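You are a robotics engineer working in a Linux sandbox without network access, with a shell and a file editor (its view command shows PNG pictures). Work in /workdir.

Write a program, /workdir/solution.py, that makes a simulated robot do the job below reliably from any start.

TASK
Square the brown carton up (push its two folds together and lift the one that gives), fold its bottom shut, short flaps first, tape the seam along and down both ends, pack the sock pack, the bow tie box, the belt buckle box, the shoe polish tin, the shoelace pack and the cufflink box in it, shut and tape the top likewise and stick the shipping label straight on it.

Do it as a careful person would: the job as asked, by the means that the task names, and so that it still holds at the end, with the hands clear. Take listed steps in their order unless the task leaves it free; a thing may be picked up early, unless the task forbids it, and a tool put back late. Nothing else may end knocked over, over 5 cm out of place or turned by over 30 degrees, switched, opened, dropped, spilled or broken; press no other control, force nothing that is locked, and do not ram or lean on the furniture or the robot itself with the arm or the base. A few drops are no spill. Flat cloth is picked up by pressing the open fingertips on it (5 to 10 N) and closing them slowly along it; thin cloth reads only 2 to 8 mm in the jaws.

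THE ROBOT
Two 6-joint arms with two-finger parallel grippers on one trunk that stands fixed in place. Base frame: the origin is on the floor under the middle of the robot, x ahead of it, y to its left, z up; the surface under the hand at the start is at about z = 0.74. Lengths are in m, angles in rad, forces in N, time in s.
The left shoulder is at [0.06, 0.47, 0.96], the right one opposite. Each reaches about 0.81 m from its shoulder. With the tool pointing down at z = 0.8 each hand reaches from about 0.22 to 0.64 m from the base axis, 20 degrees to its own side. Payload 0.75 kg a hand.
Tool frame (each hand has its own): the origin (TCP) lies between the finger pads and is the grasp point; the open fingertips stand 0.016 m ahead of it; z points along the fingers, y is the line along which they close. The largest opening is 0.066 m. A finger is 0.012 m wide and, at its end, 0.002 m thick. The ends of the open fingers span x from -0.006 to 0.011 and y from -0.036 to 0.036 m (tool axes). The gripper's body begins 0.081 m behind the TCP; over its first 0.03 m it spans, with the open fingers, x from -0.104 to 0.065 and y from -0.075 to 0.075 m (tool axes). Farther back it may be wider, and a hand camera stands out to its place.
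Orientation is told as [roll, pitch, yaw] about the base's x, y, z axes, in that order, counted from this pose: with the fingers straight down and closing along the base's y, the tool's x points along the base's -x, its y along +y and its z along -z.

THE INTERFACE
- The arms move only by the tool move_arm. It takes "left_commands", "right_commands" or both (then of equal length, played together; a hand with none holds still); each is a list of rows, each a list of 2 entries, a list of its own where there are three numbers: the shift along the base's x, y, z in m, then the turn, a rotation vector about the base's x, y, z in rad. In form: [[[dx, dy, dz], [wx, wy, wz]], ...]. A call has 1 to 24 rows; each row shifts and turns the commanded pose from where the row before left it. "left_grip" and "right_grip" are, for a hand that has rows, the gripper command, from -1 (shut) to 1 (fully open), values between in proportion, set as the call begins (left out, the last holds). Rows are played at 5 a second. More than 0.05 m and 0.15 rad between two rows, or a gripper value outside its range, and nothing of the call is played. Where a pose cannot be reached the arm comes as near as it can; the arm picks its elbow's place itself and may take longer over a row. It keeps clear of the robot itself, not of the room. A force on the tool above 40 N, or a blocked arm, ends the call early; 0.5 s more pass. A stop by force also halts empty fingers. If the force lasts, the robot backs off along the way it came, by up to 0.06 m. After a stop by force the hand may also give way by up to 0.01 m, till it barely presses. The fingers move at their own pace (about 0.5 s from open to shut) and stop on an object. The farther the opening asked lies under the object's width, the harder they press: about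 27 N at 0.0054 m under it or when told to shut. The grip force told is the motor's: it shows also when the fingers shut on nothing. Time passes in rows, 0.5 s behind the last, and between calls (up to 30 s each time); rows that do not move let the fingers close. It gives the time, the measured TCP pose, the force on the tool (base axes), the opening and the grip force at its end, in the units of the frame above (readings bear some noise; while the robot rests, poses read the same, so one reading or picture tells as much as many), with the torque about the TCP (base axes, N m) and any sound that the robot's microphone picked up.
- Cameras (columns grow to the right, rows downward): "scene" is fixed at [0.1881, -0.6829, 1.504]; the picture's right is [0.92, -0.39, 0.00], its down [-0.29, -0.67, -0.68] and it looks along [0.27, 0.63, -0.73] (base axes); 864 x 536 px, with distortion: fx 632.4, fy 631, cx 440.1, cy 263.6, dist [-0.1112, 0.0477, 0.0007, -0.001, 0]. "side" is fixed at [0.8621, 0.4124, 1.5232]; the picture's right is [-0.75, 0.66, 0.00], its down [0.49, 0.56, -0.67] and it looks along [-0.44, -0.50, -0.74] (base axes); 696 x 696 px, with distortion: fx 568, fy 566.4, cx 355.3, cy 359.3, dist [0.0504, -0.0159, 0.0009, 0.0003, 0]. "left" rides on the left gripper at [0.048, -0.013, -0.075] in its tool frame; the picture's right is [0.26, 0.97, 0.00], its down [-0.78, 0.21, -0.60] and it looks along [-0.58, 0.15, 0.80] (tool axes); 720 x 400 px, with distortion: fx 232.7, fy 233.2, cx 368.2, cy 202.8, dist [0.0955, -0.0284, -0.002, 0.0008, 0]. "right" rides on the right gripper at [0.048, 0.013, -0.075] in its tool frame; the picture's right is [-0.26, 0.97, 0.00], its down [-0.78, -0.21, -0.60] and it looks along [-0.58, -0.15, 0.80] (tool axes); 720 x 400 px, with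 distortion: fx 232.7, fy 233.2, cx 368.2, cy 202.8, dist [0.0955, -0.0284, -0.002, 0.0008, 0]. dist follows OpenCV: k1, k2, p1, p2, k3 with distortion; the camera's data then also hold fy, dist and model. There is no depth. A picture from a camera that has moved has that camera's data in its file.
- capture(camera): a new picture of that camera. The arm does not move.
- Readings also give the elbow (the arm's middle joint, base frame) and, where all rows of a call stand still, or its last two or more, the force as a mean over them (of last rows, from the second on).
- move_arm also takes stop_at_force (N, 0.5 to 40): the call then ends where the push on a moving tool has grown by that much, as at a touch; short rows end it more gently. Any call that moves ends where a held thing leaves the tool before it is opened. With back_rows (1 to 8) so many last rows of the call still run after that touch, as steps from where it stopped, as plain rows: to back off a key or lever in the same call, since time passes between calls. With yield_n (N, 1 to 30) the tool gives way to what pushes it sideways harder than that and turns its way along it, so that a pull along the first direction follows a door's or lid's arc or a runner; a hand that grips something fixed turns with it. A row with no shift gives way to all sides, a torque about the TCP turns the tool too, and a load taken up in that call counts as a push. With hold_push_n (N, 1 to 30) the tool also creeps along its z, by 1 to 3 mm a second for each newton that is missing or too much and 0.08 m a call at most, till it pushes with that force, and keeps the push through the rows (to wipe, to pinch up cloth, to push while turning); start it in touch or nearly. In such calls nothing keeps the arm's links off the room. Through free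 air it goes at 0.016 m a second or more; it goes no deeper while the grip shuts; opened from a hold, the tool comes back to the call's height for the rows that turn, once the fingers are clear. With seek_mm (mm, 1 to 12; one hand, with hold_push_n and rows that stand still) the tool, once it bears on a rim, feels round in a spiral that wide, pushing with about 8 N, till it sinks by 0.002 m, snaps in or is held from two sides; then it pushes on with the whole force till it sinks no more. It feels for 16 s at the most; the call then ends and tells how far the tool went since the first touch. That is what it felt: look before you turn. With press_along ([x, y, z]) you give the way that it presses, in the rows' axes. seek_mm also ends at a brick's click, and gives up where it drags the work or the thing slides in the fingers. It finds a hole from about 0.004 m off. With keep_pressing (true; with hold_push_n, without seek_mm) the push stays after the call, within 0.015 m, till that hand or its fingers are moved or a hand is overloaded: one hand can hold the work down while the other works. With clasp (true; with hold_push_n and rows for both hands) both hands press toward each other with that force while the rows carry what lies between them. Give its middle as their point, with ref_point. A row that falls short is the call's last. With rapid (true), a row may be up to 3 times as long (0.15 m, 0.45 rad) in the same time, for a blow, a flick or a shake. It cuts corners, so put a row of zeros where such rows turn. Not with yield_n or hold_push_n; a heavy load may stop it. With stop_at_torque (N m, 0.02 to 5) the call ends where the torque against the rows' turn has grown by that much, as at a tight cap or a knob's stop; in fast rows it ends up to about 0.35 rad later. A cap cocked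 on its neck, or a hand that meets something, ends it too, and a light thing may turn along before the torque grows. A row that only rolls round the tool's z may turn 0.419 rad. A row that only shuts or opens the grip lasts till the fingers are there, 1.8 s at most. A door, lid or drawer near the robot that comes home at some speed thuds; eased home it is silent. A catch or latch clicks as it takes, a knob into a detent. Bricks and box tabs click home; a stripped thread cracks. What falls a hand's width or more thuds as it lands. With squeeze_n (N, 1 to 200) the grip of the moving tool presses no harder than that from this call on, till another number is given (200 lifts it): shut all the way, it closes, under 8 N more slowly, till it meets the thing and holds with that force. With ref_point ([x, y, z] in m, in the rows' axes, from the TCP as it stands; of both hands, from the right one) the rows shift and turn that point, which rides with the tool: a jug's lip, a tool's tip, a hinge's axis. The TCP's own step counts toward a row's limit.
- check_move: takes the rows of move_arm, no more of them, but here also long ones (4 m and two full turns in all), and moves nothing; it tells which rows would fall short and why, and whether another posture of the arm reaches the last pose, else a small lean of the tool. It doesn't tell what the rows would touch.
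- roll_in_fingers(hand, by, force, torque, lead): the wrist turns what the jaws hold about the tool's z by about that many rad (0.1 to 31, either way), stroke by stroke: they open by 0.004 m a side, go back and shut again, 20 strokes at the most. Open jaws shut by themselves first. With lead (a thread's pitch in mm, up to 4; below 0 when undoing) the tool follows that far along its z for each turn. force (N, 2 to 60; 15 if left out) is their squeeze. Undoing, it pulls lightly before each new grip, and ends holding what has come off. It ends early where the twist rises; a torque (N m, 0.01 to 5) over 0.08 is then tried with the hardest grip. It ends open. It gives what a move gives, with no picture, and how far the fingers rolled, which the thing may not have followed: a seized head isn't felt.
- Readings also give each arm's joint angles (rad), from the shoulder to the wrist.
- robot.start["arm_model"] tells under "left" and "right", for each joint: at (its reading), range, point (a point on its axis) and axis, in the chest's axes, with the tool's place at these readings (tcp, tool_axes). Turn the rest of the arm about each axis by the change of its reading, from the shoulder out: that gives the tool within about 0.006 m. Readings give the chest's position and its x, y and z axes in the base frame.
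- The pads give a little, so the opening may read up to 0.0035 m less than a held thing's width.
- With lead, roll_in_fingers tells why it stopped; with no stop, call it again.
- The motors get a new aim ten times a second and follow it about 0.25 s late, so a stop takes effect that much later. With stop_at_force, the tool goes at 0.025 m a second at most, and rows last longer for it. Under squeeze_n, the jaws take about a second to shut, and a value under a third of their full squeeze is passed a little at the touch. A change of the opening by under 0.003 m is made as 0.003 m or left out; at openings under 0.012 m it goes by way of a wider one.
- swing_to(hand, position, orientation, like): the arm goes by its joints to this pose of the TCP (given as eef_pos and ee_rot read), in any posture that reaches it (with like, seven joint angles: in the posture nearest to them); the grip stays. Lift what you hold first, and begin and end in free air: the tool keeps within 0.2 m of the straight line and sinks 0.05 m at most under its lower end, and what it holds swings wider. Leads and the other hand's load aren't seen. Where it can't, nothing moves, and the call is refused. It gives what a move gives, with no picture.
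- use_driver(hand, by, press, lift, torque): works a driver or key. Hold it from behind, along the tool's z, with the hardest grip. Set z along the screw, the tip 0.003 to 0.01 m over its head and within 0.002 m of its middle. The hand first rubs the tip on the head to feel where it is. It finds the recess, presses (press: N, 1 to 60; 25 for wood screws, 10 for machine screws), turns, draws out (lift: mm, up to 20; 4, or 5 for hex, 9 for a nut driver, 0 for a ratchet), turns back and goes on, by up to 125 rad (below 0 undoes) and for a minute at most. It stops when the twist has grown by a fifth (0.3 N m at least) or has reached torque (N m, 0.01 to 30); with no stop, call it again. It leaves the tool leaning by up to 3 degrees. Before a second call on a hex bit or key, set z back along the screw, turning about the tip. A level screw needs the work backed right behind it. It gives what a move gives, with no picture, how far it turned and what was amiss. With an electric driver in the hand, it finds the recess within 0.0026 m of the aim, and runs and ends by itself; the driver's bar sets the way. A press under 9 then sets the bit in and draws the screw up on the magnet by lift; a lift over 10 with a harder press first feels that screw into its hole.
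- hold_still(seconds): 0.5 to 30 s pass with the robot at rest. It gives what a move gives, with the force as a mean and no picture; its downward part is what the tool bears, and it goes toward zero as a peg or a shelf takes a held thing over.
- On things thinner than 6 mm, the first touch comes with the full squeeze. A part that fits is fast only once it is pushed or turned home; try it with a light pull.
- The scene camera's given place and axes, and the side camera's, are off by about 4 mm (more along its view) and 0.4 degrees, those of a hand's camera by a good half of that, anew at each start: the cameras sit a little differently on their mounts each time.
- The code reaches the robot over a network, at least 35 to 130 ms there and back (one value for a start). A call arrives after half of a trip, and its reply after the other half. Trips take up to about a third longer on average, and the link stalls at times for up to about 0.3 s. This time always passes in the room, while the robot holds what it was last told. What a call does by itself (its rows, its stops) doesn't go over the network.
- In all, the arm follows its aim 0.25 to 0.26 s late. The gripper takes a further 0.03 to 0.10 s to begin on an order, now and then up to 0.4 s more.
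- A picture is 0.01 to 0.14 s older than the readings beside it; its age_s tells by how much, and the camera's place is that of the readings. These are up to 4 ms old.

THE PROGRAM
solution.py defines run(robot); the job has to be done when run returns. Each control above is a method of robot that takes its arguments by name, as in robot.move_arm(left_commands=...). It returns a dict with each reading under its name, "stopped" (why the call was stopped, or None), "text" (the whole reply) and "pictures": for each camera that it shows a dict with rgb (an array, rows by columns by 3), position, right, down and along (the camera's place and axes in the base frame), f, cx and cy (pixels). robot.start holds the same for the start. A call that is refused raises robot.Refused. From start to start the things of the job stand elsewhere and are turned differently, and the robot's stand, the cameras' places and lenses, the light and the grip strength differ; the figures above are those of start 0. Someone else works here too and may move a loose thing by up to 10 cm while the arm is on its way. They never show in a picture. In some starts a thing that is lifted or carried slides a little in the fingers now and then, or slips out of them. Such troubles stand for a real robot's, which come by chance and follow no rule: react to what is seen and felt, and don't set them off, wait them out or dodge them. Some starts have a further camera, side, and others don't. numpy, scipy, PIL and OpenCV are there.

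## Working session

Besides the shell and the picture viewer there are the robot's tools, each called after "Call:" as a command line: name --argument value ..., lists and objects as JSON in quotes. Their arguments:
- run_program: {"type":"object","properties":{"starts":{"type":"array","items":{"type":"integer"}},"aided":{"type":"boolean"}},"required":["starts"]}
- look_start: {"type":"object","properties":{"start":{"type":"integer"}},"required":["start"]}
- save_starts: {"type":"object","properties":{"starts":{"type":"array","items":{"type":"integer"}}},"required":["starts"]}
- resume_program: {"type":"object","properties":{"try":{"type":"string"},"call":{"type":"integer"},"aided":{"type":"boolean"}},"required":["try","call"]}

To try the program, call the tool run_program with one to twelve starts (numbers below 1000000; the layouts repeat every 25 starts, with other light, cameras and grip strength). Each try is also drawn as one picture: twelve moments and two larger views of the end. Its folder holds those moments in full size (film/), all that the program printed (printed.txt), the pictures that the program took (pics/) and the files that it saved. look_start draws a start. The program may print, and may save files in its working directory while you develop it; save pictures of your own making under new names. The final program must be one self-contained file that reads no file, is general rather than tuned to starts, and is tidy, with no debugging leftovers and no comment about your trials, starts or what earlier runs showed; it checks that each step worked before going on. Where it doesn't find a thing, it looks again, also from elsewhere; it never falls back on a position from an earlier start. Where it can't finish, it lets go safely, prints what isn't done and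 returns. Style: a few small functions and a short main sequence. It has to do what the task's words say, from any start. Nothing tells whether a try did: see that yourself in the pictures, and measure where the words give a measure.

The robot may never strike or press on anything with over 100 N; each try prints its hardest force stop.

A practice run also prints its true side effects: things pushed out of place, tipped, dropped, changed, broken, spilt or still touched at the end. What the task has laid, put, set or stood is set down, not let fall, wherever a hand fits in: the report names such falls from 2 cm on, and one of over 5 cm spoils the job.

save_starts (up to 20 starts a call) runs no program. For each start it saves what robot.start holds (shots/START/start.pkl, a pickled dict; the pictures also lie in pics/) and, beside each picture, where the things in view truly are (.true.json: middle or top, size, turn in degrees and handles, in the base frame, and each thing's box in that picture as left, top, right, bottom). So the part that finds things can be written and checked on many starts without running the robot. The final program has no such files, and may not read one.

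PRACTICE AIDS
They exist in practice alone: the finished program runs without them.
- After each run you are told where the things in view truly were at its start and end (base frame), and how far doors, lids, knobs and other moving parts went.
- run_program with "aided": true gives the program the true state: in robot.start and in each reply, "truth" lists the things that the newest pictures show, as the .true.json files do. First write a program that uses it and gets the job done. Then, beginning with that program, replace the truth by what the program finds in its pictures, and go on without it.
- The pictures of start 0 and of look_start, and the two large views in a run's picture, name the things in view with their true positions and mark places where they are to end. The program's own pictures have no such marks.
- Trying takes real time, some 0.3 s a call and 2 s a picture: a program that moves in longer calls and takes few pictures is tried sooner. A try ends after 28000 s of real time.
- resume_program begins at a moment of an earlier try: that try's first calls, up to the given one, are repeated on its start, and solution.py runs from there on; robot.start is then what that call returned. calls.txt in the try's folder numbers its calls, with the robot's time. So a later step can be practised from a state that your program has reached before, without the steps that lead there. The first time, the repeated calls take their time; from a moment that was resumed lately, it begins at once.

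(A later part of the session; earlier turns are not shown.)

```bash
cd /workdir && ls && wc -l src/*.py && cat src/f_survey.py
```

```text
__pycache__
aside
dev
dry
final.py
lg
ls2
mk
pics
rows
runs
shots
sm
solution.py
src
start0
sub.py
v
   45 src/a_geometry.py
  153 src/b_arm.py
   89 src/c_plan.py
  143 src/d_vision.py
  108 src/e_things.py
   92 src/f_survey.py
  189 src/g_goods.py
  133 src/h_square.py
   70 src/i_flaps.py
  158 src/j_tape.py
   57 src/k_label.py
   28 src/z_main.py
 1265 total
SECTION='Finding one\'s bearings'
ARM_SIGMA=np.array([.015,.015,.015,.05,.05,.04]+[.008]*6+[.002]*3+[.004]*3); SCENE_SIGMA=np.array([.005]*3+[.006]*3)
ALL_ROUND=[(0.10,0,0.33,0),(0.12,0.1,0.28,1.3),(0.22,0.12,0.24,0.3),(0.26,0,0.22,0),(0.22,-0.12,0.24,-0.3),(0.12,-0.1,0.28,-1.3),(0,0,0.27,-2.2)]
SPYING=[(0.04,0.06,0.32,0),(0.06,-0.06,0.32,1.2)]
GRID=np.moveaxis(np.mgrid[0.2:0.699:0.005,-0.7:0.699:0.005,TABLE+0.002:TABLE+0.1:0.02],0,-1)
class Job:
    """The robot and what it knows about the table."""
    def __init__(s,robot):
        s.rig=Rig(robot); s.box=None; s.gun=None; s.label=None; s.goods=[]; s.packed=[]; s.carried=None; s.clutter=[]
    def around(s,*but):
        """Everything on the table as solids, but for some things."""
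        things=[thing for thing in (s.gun,s.label,*s.goods) if thing and thing.place is not None and thing not in but]
        return s.clutter+[solid for thing in things for solid in thing.solids()]+(s.box.boards() if s.box and s.box not in but else [])
    def large(s,but):
        """The solids that may hide a thing or be taken for it."""
        return s.box.boards()+[solid for thing in (s.gun,s.label) if thing.place is not None and thing is not but for solid in thing.solids()]
    def look_at_box(s,corner_range=4,flap_range=10,hands=SIDE,or_else=()):
        """Find the carton again, if need be from more sides, as it is thought to be or else in one of some other states."""
        target=spot(s.box.place,s.box.rim()*0.7 if s.box.upright else 0.08*np.sin(s.box.corner)); views=[]; boxes=[s.box,*or_else]
        for stands,least in (([(0.27,0.12,0.25,0),(0.27,-0.12,0.25,0)],0.5),([(0.18,0,0.33,0),(0.35,0,0.2,0)],0.33)):
            for hand in hands: views+=look(s.rig,s.rig.arms[hand],target,stands,s.around()); s.park(s.rig.arms[hand])
            views.append(s.rig.shoot('scene')); scores=[box.find(views,corner_range,flap_range,least) for box in boxes]
            if any(scores): s.box=boxes[np.argmax(scores)]; return
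            corner_range*=3; flap_range*=2
        raise Trouble('the carton does not look as it should')
    def box_moved(s):
        """Whether the carton, seen from where the hands are, has been moved since it was last looked at; notes its new place."""
        box=copy.deepcopy(s.box); views=[s.rig.shoot(name) for name in ('scene',*SIDE)]
        moved=(box.find(views,0.1,0.1) or box.find(views[:1],0.1,0.1)) and norm((box.place-s.box.place)*[1,1,0.15])>0.014
        if moved: s.box.place=box.place
        return moved
    def check_box(s):
        if s.box_moved(): raise Trouble('the carton has been moved')
    def look_for(s,thing,arm,from_above=False):
        """Find a thing again from where the hand is, and failing that from further places; tells how far it has moved."""
        before=thing.place; views=look(s.rig,arm,thing.top(),SPYING,s.around()) if from_above else [s.rig.shoot(arm.name)]; views.append(s.rig.shoot('scene'))
        for k,shift in enumerate(((0,0),(0,0.15),(0,-0.15),(-0.1,0),(0.1,0),(0,0.3),(0,-0.3),(0,0))):
            if thing.find(views,s.large(thing),s.edge,0.14 if k<2 else 1): return norm(thing.place[:2]-before[:2])
            views+=look(s.rig,arm,spot(before[:2]+shift),SPYING,s.around())
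        raise Trouble(f'the {thing.name} is lost')
    def park(s,*arms):
        for arm in arms or s.rig.arms.values(): travel(s.rig,arm,PARK,s.around())
def find_flat(views):
    """The flat carton's rough place."""
    def parts(x): return [(CARD,[corners((spot(x,0.005),rz(x[2]),[TALL/2+FLAP,(LONG+SHORT)/2,0.001]))])]
    guesses=[(*xy,heading) for view in views for xy in view.blobs(CARD,0,0.02,0.2) for heading in rad([-60,-30,0,30,60,90])]
    place,share=match(views,parts,guesses,[0.02,0.02,0.1])
    if share<0.5: return None
    return Carton([*place[:2],wrap(place[2],np.pi)],corner=FLAT)
def calibrate(rig,box,views):
    """Find the errors of both arms and of the cameras, and the flat carton's place, from its outline in all the views."""
    share_of={'left':slice(3,21),'right':slice(21,39),'scene':slice(39,45)}
    def model(x): return box.boards(np.r_[x[:3],FLAT,np.zeros(4)]),[view.correct(x[share_of[view.name]]) for view in views]
    x,share=fit_outline(np.r_[box.place,np.zeros(42)],np.r_[0.02,0.02,0.05,ARM_SIGMA,ARM_SIGMA,SCENE_SIGMA],model,(35,20,8,4,3))
    if share>0.6: box.place=x[:3]; rig.left.errors,rig.right.errors,rig.scene_errors=(x[part] for part in share_of.values())
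    return share>0.6
def get_bearings(job):
    rig=job.rig; views=[View(rig,name,rig.reply['pictures'][name]) for name in ('scene',*SIDE)]; job.park()
    for attempt in range(3):
        views+=[rig.shoot('scene')]; box=find_flat(views); middle=spot(box.place if box else (0.45,0.15-0.3*attempt)); views=[]
        for arm in (rig.right,rig.left): views+=look(rig,arm,middle,ALL_ROUND,[]); job.park(arm)
        views+=[rig.shoot('scene')]
        if box and calibrate(rig,box,views): job.box=box; return views
    raise Trouble('the flat carton was not found')
def look_over(job):
    rig=job.rig; views=[]
    for arm,targets in ((rig.right,[(0.5,-0.55)]),(rig.left,[(0.38,0),(0.58,0.05),(0.58,0.25),(0.38,0.2),(0.38,0.4),(0.58,0.45)])):
        for target in targets: views+=look(rig,arm,spot(target),SPYING,job.around())
        job.park(arm)
    return views
def survey(job):
    views=get_bearings(job); views+=look_over(job); take_stock(job,views)
def take_stock(job,views):
    heights=carve(views); job.edge=GRID[np.argmax((heights[:,40:-40]==0).mean(1)>0.3),0,0,0]; job.gun,job.label,job.goods=Gun(),Label(),shopping_list()
    for thing in (job.gun,job.label,*job.goods):
        if not thing.find(views,job.large(thing),job.edge): raise Trouble(f'the {thing.name} was not found')
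    map_clutter(job,heights)
def carve(views):
    """For each spot of the grid, the height up to which no two views show the bare table through it."""
    points=GRID.reshape(-1,3); votes=0
    for view in views:
        _,saturation,value=view.hsv(); votes+=view.sees(points)&(view.sample(((saturation<0.13)&(value>0.6)).astype(np.float32),points)>0.9)
    return 0.02*np.cumprod(votes.reshape(GRID.shape[:3])<2,axis=2).sum(2)
def map_clutter(job,heights):
    """Whatever else stands on the table, as blocks."""
    floor=GRID[:,:,0].reshape(-1,3); job.clutter=[]; heights[GRID[:,:,0,0]<job.edge+0.01]=0
    spheres=np.column_stack([floor,np.full(len(floor),0.014)])
    for middle,M,half in job.around(): heights[gaps(spheres,stack([(spot(middle),M,half)])).reshape(heights.shape)<0]=0
    tiles=(heights*ndimage.binary_opening(heights>0,np.ones((2,2)))).reshape(50,2,140,2).max((1,3))
    while tiles.any():
        i,j=np.argwhere(tiles)[0]; height=tiles[i,j]; wide=np.argmin(np.append(tiles[i,j:]==height,False)); deep=np.argmin(np.append((tiles[i:,j:j+wide]==height).all(1),False))
        low=np.array([0.1975+0.01*i,-0.7025+0.01*j,TABLE]); job.clutter.append(block(low,low+[0.01*deep,0.01*wide,height])); tiles[i:i+deep,j:j+wide]=0
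```

```bash
cd /workdir && cat dev/lib.py && cat sm && cat runs/091_start115/log.txt | head -60
```

```text
import glob,os,json,pickle,sys
os.makedirs('/tmp/off',exist_ok=True); os.chdir('/tmp/off')
for f in sorted(glob.glob('/workdir/src/*.py')): exec(compile(open(f).read(),f,'exec'))
RESUME=None; SNAP=''; exec(open('/workdir/dev/h.py').read()); os.chdir('/workdir')
class Start:
    class Refused(Exception): pass
    def __init__(s,k): s.start=pickle.load(open(f'/workdir/shots/{k}/start.pkl','rb'))
def truth0(k):
    T={}
    for f in glob.glob(f'/workdir/shots/{k}/pics/*.true.json'):
        for t in json.load(open(f))['things']: T[t['name']]=t
    return T
def shots(run):
    """[(call,name,reply,picture,truth)] of a run"""
    d=sorted(glob.glob(f'/workdir/runs/{run}*'))[-1]; out=[]; f=open(d+'/shots.pkl','rb'); pics={}
    for p in sorted(glob.glob(d+'/pics/*.png')): pics.setdefault(p.split('_')[-1][:-4],[]).append(p)
    while True:
        try: out.append(pickle.load(f))
        except EOFError: break
    cache=d+'/sums.pkl'
    if os.path.exists(cache): sums=pickle.load(open(cache,'rb'))
    else:
        sums={(n,int(cv2.imread(p)[::7,::7].sum())):p for n in pics for p in pics[n]}; pickle.dump(sums,open(cache,'wb'))
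    for s in out: s[3]['file']=sums.get((s[1],s[4]))
    out=[s for s in out if s[3]['file']]
    return out
def view_of(rig,s):
    rig.reply=s[2]; rgb=cv2.imread(s[3]['file'])[:,:,::-1].copy(); assert int(rgb[::7,::7].sum())==s[4],s[3]['file']; v=View(rig,s[1],dict(s[3],rgb=rgb)); v.rgb=rgb; v.call=s[0]; return v
def sketch(v,hulls,im=None,col=(0,255,0)):
    im=(255*(v.rgb[:,:,::-1]/255.)**0.8).astype(np.uint8).copy() if im is None else im
    for P in hulls:
        if ((P-v.position)@v.axes[:,2]).min()>0.01: cv2.polylines(im,[cv2.convexHull((np.clip(v.project(P),-2000,2000)*16).astype(np.int32))],True,col,1,cv2.LINE_AA,4)
    return im
def montage(ims,cols,w=480,name='m'):
    h=int(w*ims[0].shape[0]/ims[0].shape[1]); ims=[cv2.resize(i if i.ndim==3 else cv2.cvtColor(i,cv2.COLOR_GRAY2BGR),(w,h),interpolation=cv2.INTER_AREA) for i in ims]
    while len(ims)%cols: ims.append(ims[0]*0)
    cv2.imwrite(f'/workdir/v/{name}.png',np.vstack([np.hstack(ims[i:i+cols]) for i in range(0,len(ims),cols)]))
def plan_view(job,extra=(),res=0.0016):
    im=np.full((int(0.56/res),int(1.4/res),3),255,np.uint8); px=lambda P:np.column_stack([(0.7-P[:,1])/res,(0.74-P[:,0])/res]).astype(np.int32)
    for b in job.clutter: g=int(230-(b[0][2]+b[2][2]-TABLE)*2000); cv2.fillConvexPoly(im,cv2.convexHull(px(corners(b))),(g,g,g))
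    for b in job.around()[len(job.clutter):]: cv2.polylines(im,[cv2.convexHull(px(corners(b)))],True,(0,0,255),1)
    for b in extra: cv2.polylines(im,[cv2.convexHull(px(corners(b)))],True,(255,0,0),1)
    cv2.polylines(im,[px(np.array([[job.edge,-1,0],[job.edge,1,0]]))],False,(0,160,0),1); return im
def pics_of(run):
    """shots-like entries rebuilt from the pics folder of a run of the final build"""
    d=sorted(glob.glob(f'/workdir/runs/{run}*'))[-1]; st=Start(0).start; mount={}
    for h in SIDE:
        c=st['pictures'][h]; p,M=told_pose(st,h); mount[h]=(np.array(c['position'])-p)@M,M.T@tool(c['along'],np.array(c['down']))
    out=[]
    for f in sorted(glob.glob(d+'/pics/*.png'),key=lambda f:int(os.path.basename(f).split('_')[0])):
        n,name=os.path.basename(f)[:-4].split('_'); c=json.load(open(f[:-4]+'.json')); c['file']=f; r={}
        if name in SIDE:
            M=tool(c['along'],np.array(c['down']))@mount[name][1].T; p=np.array(c['position'])-M@mount[name][0]
            r={name+'_eef_pos':p,name+'_ee_rot':Rotation.from_matrix(M@DOWN.T).as_euler('xyz'),name+'_joint angles':np.insert(inverse(name,p,M,WRISTS[0]),2,0)}
        if name!='side': out.append((int(n),name,r,c,None,[]))
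    return out
def pic_view(rig,s):
    rig.reply=s[2]; rgb=cv2.imread(s[3]['file'])[:,:,::-1].copy(); v=View(rig,s[1],dict(s[3],rgb=rgb)); v.call=s[0]; return v
def job_from_pics(run):
    S=pics_of(run); job=Job(Start(0)); rig=job.rig; sc=[k for k,s in enumerate(S) if s[1]=='scene']
    first=[k for k in sc if S[k][0]>1][0]; last=sc[sc.index(first)+1]
    box=find_flat([pic_view(rig,s) for s in S[:first+1]]); calibrate(rig,box,[pic_view(rig,s) for s in S[first+1:last+1]]); job.box=box; return job,S
#!/bin/bash
# sm RUN: terse summary per try
cd /workdir; for d in runs/$1*; do echo "== $d G=$(python3 - <<P
import pickle
f=open('$d/shots.pkl','rb'); g=0
try:
    while 1: r=pickle.load(f)[2]; g=max(g,r['right_grip_force'])
except EOFError: print(g)
P
)"; python3 - $d/log.txt <<'P'
import sys,re
out=[]
for l in open(sys.argv[1]):
    l=l.rstrip()
    if m:=re.match(r'## STEP (\d+).* at call (\d+)',l): out.append(f'[{m[1]}@{m[2]}]')
    elif m:=re.match(r'## TROUBLE (\d+) \w+\((.*)\) (.*)',l): out.append(f'\n  T{m[1]} {m[2][:60]} {">".join(x for x in m[3].split(">") if x not in ("do","g","run"))[-50:]}\n ')
    elif m:=re.match(r'## (\d+) (gives|fold|roll_up|roll_down|hold_down|set_down|is_packed) False',l): out.append(f'{m[2]}!{m[1]}')
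    elif m:=re.match(r'## (\d+) (moved|pass_over|free_up|slide|put_aside) True',l): out.append(m[2][:2].upper())
    elif m:=re.match(r'## (\d+) (tape_gaps) (\d+)',l): out.append('g'+m[3])
    elif m:=re.match(r'## (\d+) label_skew (\S{1,4})',l): out.append('skew'+m[2])
    elif m:=re.match(r'## (\d+) seat \[ ?(\S{4})',l): out.append('seat'+m[2])
    elif m:=re.match(r'## (\d+) (.*) False \d\.\d\d',l): out.append(f'lost:{m[2][:5]}{m[1]}')
    elif m:=re.match(r'\s+!! (\d+) (.*)',l):
        for k,n in (('40 N','F40'),('blocked','blk'),('left the tool','slip'),('robot.s body','body'),('out of reach','oor'),('thud','thud'),('leant','leant'),('snap','snap')):
            if re.search(k,m[2]): out.append(n+(m[1] if n!='snap' else '')); break
    elif 'refused' in l: out.append('ref')
s=' '+' '.join(out); s=re.sub(r'( ref)+',' ref',s); print(s[:1100])
P
done
## STEP 0 find the things at call 0 0s
1 s l at [0.333 0.204 1.055] err [-1  2  0] rot [ 0 -1 -1] push [0. 0. 0.] w 0.066 q [ 0.77  0.06  1.51 -0.    1.56  0.83] F [6.5, -6.8, 3.1]
2 m l at [0.141 0.759 1.034] err [ 0 -3  0] rot [ 6 -4 -4] push [0. 0. 0.] w 0.066 q [-1.3  -0.61  2.36  0.01  0.7  -0.01] F [3.2, 4.3, 3.3]
3 s r at [ 0.302 -0.133  1.071] err [ 0 -3  0] rot [-3  1 -2] push [0. 0. 0.] w 0.066 q [0.95 0.19 1.29 0.   1.66 1.  ] F [6.8, 11.2, 5.4]
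4 m r at [ 0.14  -0.759  1.035] err [-1  2  1] rot [-8  6  4] push [0. 0. 0.] w 0.066 q [-1.3  -0.61  2.36 -0.01  0.7  -0.  ] F [3.0, -4.9, 2.7]
5 capture scene
6 m r at [ 0.348 -0.23   0.993] err [-3 -2 -2] rot [-6  0  8] push [0. 0. 0.] w 0.066 q [ 0.7   0.08  1.7  -0.    1.37 -0.04] F [-6.9, -5.2, -2.7]
7 capture right
8 m r at [ 0.276 -0.214  0.951] err [ 0 -3  1] rot [-2 -2  0] push [0. 0. 0.] w 0.066 q [ 0.92 -0.19  2.2  -0.12  0.83  1.58] F [6.1, 6.2, 0.0]
9 capture right
10 m r at [ 0.216 -0.237  0.939] err [ 0 -3  0] rot [-5 -2  3] push [0. 0. 0.] w 0.066 q [ 1.3  -0.31  2.41 -0.59  0.89  1.35] F [3.1, 7.2, -0.8]
11 capture right
12 m r at [ 0.255 -0.314  0.923] err [-1 -1  1] rot [ 4 -6 -2] push [0. 0. 0.] w 0.066 q [ 0.64 -0.59  2.69  0.11  0.47 -0.17] F [3.4, 5.1, 0.4]
13 capture right
14 m r at [ 0.334 -0.351  0.935] err [-2  0 -2] rot [5 3 2] push [0. 0. 0.] w 0.066 q [ 0.1  -0.23  2.35  0.61  0.91 -1.43] F [-6.5, 0.6, -0.8]
15 capture right
16 m r at [ 0.362 -0.274  0.956] err [-1 -1 -2] rot [1 1 2] push [0. 0. 0.] w 0.066 q [ 0.52 -0.12  2.1   0.13  0.85 -1.59] F [-5.6, -3.7, -1.6]
17 capture right
18 m r at [ 0.36  -0.168  0.924] err [-1 -2  0] rot [-3  4  1] push [0. 0. 0.] w 0.066 q [ 0.91  0.22  1.77 -0.31  1.04 -1.87] F [-5.3, -6.7, -1.0]
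19 capture right
20 m r at [ 0.408 -0.578  0.997] err [267 183 -37] rot [-262  723 1800] push [0. 0. 0.] w 0.066 q [-0.24 -0.21  2.08 -0.15  0.85 -0.89] F [7.9, -1.7, 0.1]
21 m r at [ 0.143 -0.759  1.034] err [2 2 0] rot [-8 -4 -3] push [0. 0. 0.] w 0.066 q [-1.29 -0.61  2.36 -0.02  0.69  0.03] F [1.5, -6.4, 3.2]
22 m l at [0.499 0.172 1.048] err [174 213  36] rot [-65 -49 499] push [0. 0. 0.] w 0.066 q [ 0.59  0.35  1.18  0.01  1.25 -0.02] F [-7.8, 5.5, -2.5]
23 m l at [ 0.321 -0.04   1.014] err [-4  0  2] rot [-2  4 -9] push [0. 0. 0.] w 0.066 q [ 1.09  0.6   0.87  0.01  1.38 -0.03] F [-8.0, 14.6, -4.4]
24 capture left
25 m l at [ 0.382 -0.061  0.963] err [-3  2 -1] rot [2 6 0] push [0. 0. 0.] w 0.066 q [ 1.01  0.69  0.91  0.07  1.11 -1.44] F [-1.5, 1.9, 3.0]
26 capture left
27 m l at [ 0.4   -0.01   0.938] err [-2  2  0] rot [-1  3  4] push [0. 0. 0.] w 0.066 q [ 0.83  0.62  1.14  0.42  1.05 -0.87] F [11.1, -12.1, -0.8]
28 capture left
29 m l at [ 0.311 -0.014  0.923] err [-2  2  1] rot [ 0 -2 -5] push [0. 0. 0.] w 0.066 q [ 1.09  0.38  1.63  0.03  0.57 -0.05] F [5.4, -11.5, -1.3]
30 capture left
31 m l at [ 0.246 -0.072  0.94 ] err [-2  3  1] rot [-1 -6 -4] push [0. 0. 0.] w 0.066 q [ 1.36  0.55  1.26 -0.43  1.    0.86] F [-2.0, 12.7, -1.3]
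32 capture left
33 m l at [ 0.279 -0.088  0.954] err [-1  2  2] rot [-2 -2  1] push [0. 0. 0.] w 0.066 q [ 1.22  0.59  1.11 -0.07  1.    1.44] F [-4.3, 10.5, -0.6]
34 capture left
35 m l at [ 0.343 -0.079  0.924] err [-1  3  2] rot [-3  0  5] push [0. 0. 0.] w 0.066 q [1.   0.62 1.24 0.45 0.76 1.79] F [0.4, -2.9, 4.3]
36 capture left
37 m l at [0.516 0.536 1.032] err [ 375 -225   -2] rot [-607 -389 -329] push [0. 0. 0.] w 0.066 q [-0.21 -0.02  1.83  0.22  0.73  0.84] F [10.3, 0.4, 1.7]
38 m l at [0.139 0.76  1.033] err [-2 -1 -1] rot [11  6 -4] push [0. 0. 0.] w 0.066 q [-1.31 -0.61  2.36  0.    0.69 -0.01] F [1.0, 5.8, 3.2]
39 capture scene
## 39 cal False 0.60 10s n=15 [ 0.381 -0.183  0.227] ERR [-6 -4  0] 0.0 
 [0 0 0 0 0 0 0 0 0 0 0 0 0 0 0 0 0 0]
 [0 0 0 0 0 0 0 0 0 0 0 0 0 0 0 0 0 0]
 [0 0 0 0 0 0]

40 capture scene
41 m r at [ 0.353 -0.227  0.993] err [-3 -1 -2] rot [-3  8  2] push [0. 0. 0.] w 0.066 q [ 0.69  0.1   1.67  0.    1.38 -0.03] F [-7.3, -6.1, -2.8]
42 capture right
43 m r at [ 0.282 -0.212  0.951] err [ 0 -3  0] rot [-1 -1  2] push [0. 0. 0.] w 0.066 q [ 0.91 -0.18  2.18 -0.12  0.83  1.57] F [5.6, 5.7, 0.9]
44 capture right
45 m r at [ 0.223 -0.234  0.938] err [ 1 -3  0] rot [ 0 -3 -1] push [0. 0. 0.] w 0.066 q [ 1.27 -0.3   2.4  -0.6   0.88  1.35] F [4.0, 6.3, 0.1]
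46 capture right
47 m r at [ 0.26  -0.311  0.922] err [-1 -1 -1] rot [ 4 -5 -1] push [0. 0. 0.] w 0.066 q [ 0.63 -0.56  2.68  0.11  0.45 -0.18] F [3.6, 5.0, 0.6]
48 capture right
49 m r at [ 0.34  -0.349  0.936] err [-1  0 -1] rot [1 5 1] push [0. 0. 0.] w 0.066 q [ 0.11 -0.21  2.32  0.6   0.9  -1.41] F [-6.7, 1.0, -0.5]
50 capture right
51 m r at [ 0.368 -0.273  0.956] err [ 0 -2 -2] rot [-2  0 -2] push [0. 0. 0.] w 0.066 q [ 0.52 -0.1   2.08  0.12  0.85 -1.58] F [-6.4, -4.2, -1.6]
52 capture right
53 m r at [ 0.366 -0.166  0.924] err [-1 -2  0] rot [-2  1 -2] push [0. 0. 0.] w 0.066 q [ 0.91  0.24  1.75 -0.31  1.04 -1.87] F [-5.9, -6.4, -0.8]
54 capture right
```

```bash
cd /workdir && cat src/d_vision.py && grep '^##' runs/091_start115/log.txt | cut -c1-200; grep -h ' cal ' runs/09*/log.txt runs/08[0-9]*/log.txt | cut -c1-90
```

```text
SECTION='Seeing'
NOTE="Paints: hue and its spread (degrees), then the ranges of saturation and of brightness against the table's."
CARD=(32,10,0.2,1.1,0.12,9); BLUE=(212,8,0.3,1.1,0.12,9); ORANGE=(33,7,0.53,1.1,0.12,9); WHITE=(0,180,-1,0.14,1.03,9); DARK=(0,180,-1,1.1,-1,0.5)
LIGHT=(0,180,-1,0.2,0.7,9); PRINT='grey print on a light ground'
def table_grey(rgb):
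    """The colour that the grey table has in a picture."""
    some=cv2.GaussianBlur(rgb,(0,0),0.7)[::4,::4].reshape(-1,3)+2.; red,green,blue=np.log(some).T
    grey=some[(np.abs(red-blue-0.08)<0.25)&(np.abs(red+blue-2*green)<0.16)&(some[:,1]>70)]
    return np.float32(np.median(grey[grey[:,1]>=np.percentile(grey[:,1],60)],0) if len(grey)>100 else [150,146,137])
class View:
    """A picture, and where its camera was once the errors of the arm and of the mount are allowed for."""
    def __init__(s,rig,name,picture):
        s.name=name; s.rgb=picture['rgb']; s.grey=table_grey(s.rgb); s.size=np.array(s.rgb.shape[1::-1]); s.maps={}
        s.focus=np.array([picture['f'],picture.get('fy',picture['f'])]); s.centre=np.array([picture['cx'],picture['cy']]); s.dist=np.array(picture.get('dist',[0]*5),float)
        s.mount=np.array(picture['position']),tool(picture['along'],np.array(picture['down'])); s.arm=rig.arms.get(name)
        if s.arm: p,M=told_pose(rig.reply,name); s.q=s.arm.read(rig.reply); s.mount=(s.mount[0]-p)@M,M.T@s.mount[1]
        s.correct(s.arm.errors if s.arm else rig.scene_errors); s.ignore([])
    def correct(s,errors):
        p,M=s.arm.pose(s.q,errors) if s.arm else (np.zeros(3),np.eye(3))
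        s.position=p+M@(s.mount[0]+errors[-6:-3]); s.axes=M@rv(errors[-3:])@s.mount[1]; return s
    def project(s,points):
        local=(np.atleast_2d(points)-s.position)@s.axes; x,y=local[:,:2].T/local[:,2]; k1,k2,p1,p2,k3=s.dist; r=np.minimum(x*x+y*y,3); g=1+k1*r+k2*r*r+k3*r**3
        return np.column_stack([x*g+2*p1*x*y+p2*(r+2*x*x),y*g+p1*(r+2*y*y)+2*p2*x*y])*s.focus+s.centre
    def sees(s,points):
        ahead=(points-s.position)@s.axes[:,2]>0.02; return ahead&(np.abs(s.project(points)-s.size/2)<s.size/2-4).all(1)
    def rays(s,pixels):
        flat=((pixels-s.centre)/s.focus).reshape(-1,1,2); flat=cv2.undistortPointsIter(flat,np.eye(3),s.dist,None,None,(3,30,1e-8))[:,0]
        return np.column_stack([flat,np.ones(len(flat))])@s.axes.T
    def sample(s,picture,points): return ndimage.map_coordinates(picture,s.project(points).T[::-1],order=1)
    def colour(s): return (cv2.GaussianBlur(s.rgb.astype(np.float32),(0,0),0.7)+2)/s.grey
    def hsv(s):
        """Hue, saturation, and brightness against that of the table near by."""
        hue,saturation,value=cv2.split(cv2.cvtColor(s.colour(),cv2.COLOR_RGB2HSV)); grey=((saturation<0.12)&(value>0.55))[::4,::4]; coarse=value[::4,::4]; level=1
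        for limit in (0.45,0.2,0.12,0.08):
            weight=np.float32(grey&(np.abs(coarse/level-1)<limit)); level=(ndimage.gaussian_filter(weight*coarse,14)+0.01)/(ndimage.gaussian_filter(weight,14)+0.01)
        return hue,saturation,value/cv2.resize(level,value.shape[::-1])
    def likeness(s,paint):
        """How much each pixel speaks for (up to 100) or against (down to -100) a paint; the dark robot and gleams say nothing."""
        if paint not in s.maps:
            hue,saturation,value=s.hsv()
            def disc(size): return cv2.getStructuringElement(cv2.MORPH_ELLIPSE,[2*round(size*s.focus[0]/max(s.position[2]-TABLE,0.1)/2)+3]*2)
            def closed(picture,size): return cv2.morphologyEx(picture,cv2.MORPH_CLOSE,disc(size))
            if paint==PRINT:
                ground=closed(value,0.005); plain=cv2.erode(ramp(saturation,0.2,0.14)*ramp(value,0.25,0.35),np.ones((5,5)))
                ink=(ground-value)*ramp(ground,0.8,0.9)*plain; like=closed(ramp(ink/np.maximum(cv2.dilate(ink,disc(0.03)),0.2),0.25,0.45),0.021)
            else:
                shade,spread,pale,deep,dim,bright=paint; like=ramp(np.abs(wrap(hue-shade,360)),spread+5,spread)*ramp(np.minimum(value-dim,bright-value),-0.03,0.03)
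                like=closed(like*ramp(np.minimum(saturation-pale,deep-saturation),-0.05,0.05),0.003)
            mute=((value<0.42)|(value>0.7)&ndimage.binary_fill_holes(like>0.5))*ramp(saturation,0.35,0.25)
            s.maps=dict(list(s.maps.items())[-1:]); s.maps[paint]=np.int8(100*(like-(1-like)*(1-mute)))
        return s.maps[paint]
    def card_edges(s):
        """A map whose steps are the carton's outline, and where the robot hides that outline."""
        if 'edges' not in s.maps:
            colour=s.colour(); red,green,blue=cv2.split(np.log(colour)); value=colour.max(2)
            card=ramp(red-blue,0.1,0.4)*ramp(np.abs(green-0.6*red-0.4*blue),0.22,0.14); dark=((value<0.42)&(card<0.6))|(value<0.16)
            s.maps['edges']=np.uint8(255*np.maximum(card,ramp(value,0.55,0.25))),cv2.dilate(cv2.morphologyEx(dark.astype(np.uint8),cv2.MORPH_OPEN,np.ones((7,7))),np.ones((5,5)))
        return s.maps['edges']
    def mask(s,hulls):
        """The picture of some convex hulls, and the slices of the whole picture that it covers."""
        shapes=[np.clip(s.project(points),-2000,2000) for points in hulls if ((points-s.position)@s.axes[:,2]).min()>0.01] or [np.full((3,2),-9.)]
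        low=np.clip(np.vstack(shapes).min(0).astype(int)-1,0,s.size-1); high=np.clip(np.vstack(shapes).max(0).astype(int)+3,low+1,s.size); mask=np.zeros((high-low)[::-1],np.uint8)
        for shape in shapes: cv2.fillConvexPoly(mask,cv2.convexHull(((shape-low)*16).astype(np.int32)),255,cv2.LINE_AA,4)
        return mask/np.float32(255),np.s_[low[1]:high[1],low[0]:high[0]]
    def ignore(s,solids):
        """From now on, leave out the pixels in which these solids show."""
        mask,window=s.mask(map(corners,solids)); s.heed=np.ones(s.size[::-1],bool); s.heed[window]=mask<0.5
    def blobs(s,paint,height,least,most):
        """Where the patches of a paint with an area between least and most lie, if they are that high above the table."""
        _,_,stats,middles=cv2.connectedComponentsWithStats((s.likeness(paint)*s.heed>20).astype(np.uint8))
        rays=s.rays(np.nan_to_num(middles)); depth=(TABLE+height-s.position[2])/rays[:,2]; points=s.position+rays*depth[:,None]; area=stats[:,4]*(depth/s.focus[0])**2
        return list(points[(depth>0)&(area>least)&(area<most)&(points[:,0]>0.2)&(points[:,0]<0.8)&(np.abs(points[:,1])<0.75),:2][:20])
    def cover(s,paint,hulls,weight=1):
        """Sum of a paint's likeness over the picture of some convex hulls, and the area of that picture; a weight of -1 cuts a hole."""
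        mask,window=s.mask(hulls); like=s.likeness(paint)[window]*s.heed[window]*mask; return weight*like.sum()/100,weight*np.abs(like).sum()/100
def drum(middle,radius,half): return np.array([[radius*np.cos(a),radius*np.sin(a),z] for a in np.arange(24)*np.pi/12 for z in (-half,half)])+middle
def agreement(views,parts):
    """How many more pixels speak for the parts (paint, hulls) than against them, and that as a share."""
    score,area=np.sum([view.cover(*part) for view in views for part in parts],0); return score,score/max(area,100)
def match(views,model,guesses,steps,keep=2):
    """The parameters near the best guesses at which a model's parts fit the views best, and how well they fit the clearest views."""
    def cost(x): return -agreement(views,model(x))[0]
    found=[minimize(cost,x,method='Nelder-Mead',options=dict(initial_simplex=np.vstack([x,x+np.diag(steps)]),xatol=0.04*min(steps),fatol=5,maxfev=60*len(x))) for x in sorted(map(np.array,guesses),key=cost)[:keep]]
    if not found: return None,-1
    x=min(found,key=lambda result:result.fun).x; return x,agreement(sorted(views,key=lambda view:agreement([view],model(x)))[-4:],model(x))[1]
def struck(view,pixels,solids):
    """Whether the rays through some pixels meet any of the solids."""
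    rays=view.rays(pixels); hit=np.zeros(len(rays),bool)
    for middle,M,half in solids:
        way=rays@M+1e-12; start=(view.position-middle)@M; enter=((-np.sign(way)*half-start)/way).max(1)
        hit|=(enter>0)&(enter<((np.sign(way)*half-start)/way).min(1))
    return hit
def points_on(solids,which,local):
    middles,axes,_=stack(solids); return middles[which]+np.einsum('nij,nj->ni',axes[which],local)
def outline(view,solids):
    """Points on the outline of some boards: which board, where on it, the pixel, and the outward normal."""
    samples=[]
    for k,(_,_,half) in enumerate(solids):
        for axis in (0,1):
            shares=np.linspace(-1,1,int(half[axis]/0.004)+2)[1:-1]
            samples+=[[k,*half*np.insert([a,b],axis,share),axis] for a in (-1.,1.) for b in (-1,1) for share in shares]
    samples=np.array(samples); samples=samples[view.sees(points_on(solids,samples[:,0].astype(int),samples[:,1:4]))]; which,local=samples[:,0].astype(int),samples[:,1:4]
    if not len(which): return which,local,np.zeros((0,2)),np.zeros((0,2))
    pixels=view.project(points_on(solids,which,local)); along=view.project(points_on(solids,which,local+0.001*np.eye(3)[samples[:,4].astype(int)]))-pixels
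    normals=along[:,::-1]*[1,-1]/(norm(along)[:,None]+1e-9); ahead,behind=(struck(view,pixels+side*normals,solids) for side in (0.3,-0.3))
    normals[ahead]*=-1; keep=(ahead!=behind)&~struck(view,pixels+4*normals,solids)
    return which[keep],local[keep],pixels[keep],normals[keep]
def seek_edges(view,pixels,normals,reach):
    """For each pixel: whether it is in sight, whether the card ends within reach along its normal, and where."""
    steps=np.arange(-reach-4,reach+5); line=(pixels[:,None]+steps[None,:,None]*normals[:,None]).transpose(2,0,1)[::-1]; card,hidden=view.card_edges()
    card=ndimage.map_coordinates(card,line,float,order=1,mode='nearest')/255; hidden=ndimage.map_coordinates(hidden,line,order=0,cval=1)
    fall=ndimage.correlate1d(card,[.25]*4+[0]+[-.25]*4)[:,4:-4]*(1-ndimage.maximum_filter1d(hidden,9)[:,4:-4]); best=(fall-0.25*np.abs(steps[4:-4])/reach).argmax(1)
    weight=np.maximum(-np.diff(card),0)*(np.abs(steps[:-1]+0.5-steps[best+4,None])<2.6); offset=weight@(steps[:-1]+0.5)/(weight.sum(1)+1e-6)
    return hidden[:,reach+4]==0,(fall[np.arange(len(best)),best]>0.5)&(weight.sum(1)>0.3),pixels+offset[:,None]*normals
def fit_outline(guess,sigma,model,reaches):
    """Fit a model, which gives boards and views, to the card's outline; also tells the share of the outline that agrees."""
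    x=guess
    for reach in reaches:
        solids,views=model(x); found=[]; in_sight=0
        for view in views:
            which,local,pixels,normals=outline(view,solids); seen,there,edges=seek_edges(view,pixels,normals,reach)
            found.append((which[there],local[there],edges[there],normals[there])); in_sight+=seen.sum()
        def misses(x):
            solids,views=model(x)
            return np.concatenate([((view.project(points_on(solids,which,local))-edges)*normals).sum(1) for view,(which,local,edges,normals) in zip(views,found)])
        def cost(x):
            miss=misses(x)/max(reach/4,0.8); return np.r_[0.5*np.sign(miss)*np.sqrt(np.log1p(miss**2)),(x-guess)/sigma]
        x=least_squares(cost,x,x_scale=sigma,max_nfev=12).x
    return x,(np.abs(misses(x))<2).sum()/max(in_sight,50)
def view_pose(arm,target,eye,roll):
    """Tool pose whose camera, at the eye, has the target a little above the fingers."""
    M=tool(target-eye,np.cross(Z,target-shoulder(arm.name)))@rz(roll)@ry(0.3); return eye-M@[0.048,0.013*SIDE[arm.name],-0.075],M
def look(rig,arm,target,stands,solids):
    """Views of a target from some stands (back, aside, above, roll), moved along the line of sight where need be."""
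    ahead=unit((target-shoulder(arm.name))*[1,1,0]); views=[]
    for back,aside,above,roll in stands:
        for more in (0,0.04,-0.04,0.08,-0.08,0.12,-0.12,0.16,0.2,0.25,0.3,0.35):
            eye=np.minimum(target-ahead*(back+more)+np.cross(Z,ahead)*aside+Z*above,[0.54,1,2])
            try:
                q=arm.solve(view_pose(arm,target,eye,roll),WRISTS[0])
                if q[2]>0.8 and min(gaps(body(arm,q),stack(ROOM+solids)).min(),own_room(body(arm,q))+0.012)>0.02: travel(rig,arm,q,solids); views.append(rig.shoot(arm.name)); break
            except Unreachable: continue
    return views
## STEP 0 find the things at call 0 0s
## 39 cal False 0.60 10s n=15 [ 0.381 -0.183  0.227] ERR [-6 -4  0] 0.0 
## 74 cal False 0.60 11s n=15 [ 0.387 -0.181  0.234] ERR [-1 -3  0] 0.4 
## 109 cal False 0.60 10s n=15 [ 0.387 -0.181  0.233] ERR [-1 -3  0] 0.4 
## TROUBLE 109 Trouble('the flat carton was not found') do>survey>get_bearings
## FAILED 0 find the things KeyError('scene') 
## TROUBLE 112 KeyError('scene') run>do>survey>get_bearings
## 39 cal True 0.97 9s n=15 [ 0.469 -0.244 -0.307] ERR [-3  5  0] 0.4 
## 39 cal True 0.98 9s n=15 [ 0.448 -0.227  0.309] ERR [ 0 -1  0] -0.3 
## 39 cal True 0.98 10s n=15 [ 0.434 -0.221 -0.002] ERR [ 4 -1  0] -0.1 
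## 39 cal True 0.96 9s n=15 [ 0.573 -0.387 -0.039] ERR [ 2 -5  0] -0.2 
## 39 cal True 0.86 11s n=15 [ 0.411 -0.223 -0.044] ERR [-4 -7  0] 0.5 
## 39 cal True 0.97 11s n=15 [ 0.485 -0.174 -0.001] ERR [ 5 -4  0] -0.1 
## 39 cal True 0.97 10s n=15 [ 0.48  -0.219 -0.002] ERR [0 1 0] -0.1 
## 39 cal False 0.60 10s n=15 [ 0.381 -0.183  0.227] ERR [-6 -4  0] 0.0 
## 74 cal False 0.60 11s n=15 [ 0.387 -0.181  0.234] ERR [-1 -3  0] 0.4 
## 109 cal False 0.60 10s n=15 [ 0.387 -0.181  0.233] ERR [-1 -3  0] 0.4 
## 40 cal True 0.95 9s n=15 [ 0.497 -0.235  0.078] ERR [ -3 -11   0] -0.5 
## 40 cal True 0.92 11s n=15 [ 0.536 -0.303 -0.048] ERR [ 3 -2  0] 0.2 
## 39 cal True 0.97 11s n=15 [ 0.432 -0.177  0.058] ERR [-4  0  0] 0.3 
## 39 cal True 0.92 11s n=15 [ 0.502 -0.181  0.431] ERR [-1 -4  0] -0.3 
## 39 cal True 0.95 7s n=15 [ 0.505 -0.182  0.432] ERR [ 1 -5  0] -0.3 
## 40 cal True 0.85 8s n=15 [ 0.358 -0.32   0.056] ERR [-2 -3  0] 0.2 
## 39 cal True 0.97 7s n=15 [ 0.466 -0.254 -0.316] ERR [-5 -5  0] -0.1 
## 39 cal True 0.97 8s n=15 [ 0.48  -0.168  0.002] ERR [0 2 0] 0.1 
## 39 cal True 0.97 7s n=15 [ 0.4   -0.247 -0.349] ERR [1 5 0] 0.0 
## 40 cal True 0.94 7s n=15 [ 0.535 -0.306 -0.056] ERR [ 3 -5  0] -0.2 
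## 39 cal True 0.95 9s n=15 [ 0.53  -0.298 -0.052] ERR [-2  2  0] 0.0 
## 39 cal True 0.96 9s n=15 [ 0.506 -0.183  0.436] ERR [ 2 -6  0] -0.0 
## 39 cal True 0.82 9s n=15 [ 0.356 -0.323  0.056] ERR [-4 -6  0] 0.2 
## 39 cal True 0.93 9s n=15 [ 0.495 -0.255  0.263] ERR [ 5 -7  0] 0.1 
## 39 cal True 0.97 8s n=15 [ 0.468 -0.247 -0.31 ] ERR [-3  2  0] 0.2 
## 39 cal True 0.96 9s n=15 [ 0.444 -0.233  0.307] ERR [-4 -7  0] -0.4 
## 39 cal True 0.80 9s n=15 [ 0.399 -0.209  0.186] ERR [-3 -5  0] -0.4 
## 39 cal True 0.95 8s n=15 [ 0.43  -0.22  -0.002] ERR [0 0 0] -0.1 
## 39 cal True 0.97 9s n=15 [ 0.571 -0.385 -0.04 ] ERR [ 0 -3  0] -0.3 
## 39 cal True 0.93 9s n=15 [ 0.373 -0.257  0.347] ERR [ 1 -8  0] -0.1 
## 39 cal True 0.97 9s n=15 [ 0.399 -0.252 -0.353] ERR [1 0 0] -0.2 
## 39 cal True 0.97 9s n=15 [ 0.43  -0.227 -0.007] ERR [ 1 -7  0] -0.4 
## 39 cal True 0.82 10s n=15 [ 0.41  -0.212 -0.048] ERR [-3  4  0] 0.2 
## 39 cal True 0.95 9s n=15 [ 0.48  -0.222 -0.002] ERR [ 1 -2  0] -0.1 
## 39 cal True 0.92 9s n=15 [ 0.383 -0.183  0.214] ERR [-3 -4  0] -0.8 
## 39 cal True 0.97 9s n=15 [ 0.5   -0.229  0.075] ERR [ 0 -5  0] -0.7 
## 39 cal True 0.94 10s n=15 [ 0.391 -0.255  0.084] ERR [ 5 -6  0] -0.2 
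## 39 cal True 0.92 10s n=15 [ 0.438 -0.164 -0.19 ] ERR [ 2 -7  0] 0.1 
## 39 cal True 0.95 9s n=15 [ 0.462 -0.172  0.068] ERR [0 1 0] -0.1 
## 39 cal True 0.97 10s n=15 [ 0.435 -0.179  0.055] ERR [-1 -2  0] 0.2 
## 39 cal True 0.97 10s n=15 [ 0.481 -0.173  0.001] ERR [ 1 -3  0] 0.1 
## 39 cal True 0.97 9s n=15 [ 0.484 -0.173  0.002] ERR [ 4 -3  0] 0.1 
## 39 cal True 0.97 9s n=15 [ 0.428 -0.13  -0.001] ERR [ -2 -10   0] -0.1 
## 39 cal True 0.95 8s n=15 [ 0.502 -0.182  0.433] ERR [-2 -4  0] -0.2 
## 39 cal True 0.81 8s n=15 [ 0.356 -0.323  0.055] ERR [-4 -6  0] 0.1 
## 39 cal True 0.93 8s n=15 [ 0.495 -0.255  0.263] ERR [ 4 -7  0] 0.1 
## 39 cal True 0.79 7s n=15 [ 0.399 -0.209  0.185] ERR [-3 -5  0] -0.4 
## 39 cal True 0.95 8s n=15 [ 0.43  -0.22  -0.002] ERR [0 0 0] -0.1 
## 39 cal True 0.97 7s n=15 [ 0.57  -0.385 -0.04 ] ERR [ 0 -3  0] -0.3 
## 39 cal True 0.92 7s n=15 [ 0.372 -0.257  0.348] ERR [ 0 -8  0] -0.0 
## 39 cal True 0.98 7s n=15 [ 0.4   -0.252 -0.353] ERR [1 0 0] -0.3 
## 39 cal True 0.95 8s n=15 [ 0.39  -0.255  0.085] ERR [ 4 -6  0] -0.1 
## 39 cal True 0.92 7s n=15 [ 0.439 -0.164 -0.191] ERR [ 3 -6  0] 0.0 
## 39 cal True 0.95 7s n=15 [ 0.461 -0.172  0.068] ERR [0 1 0] -0.1 
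## 39 cal True 0.97 7s n=15 [ 0.485 -0.173  0.001] ERR [ 4 -3  0] 0.1 
```

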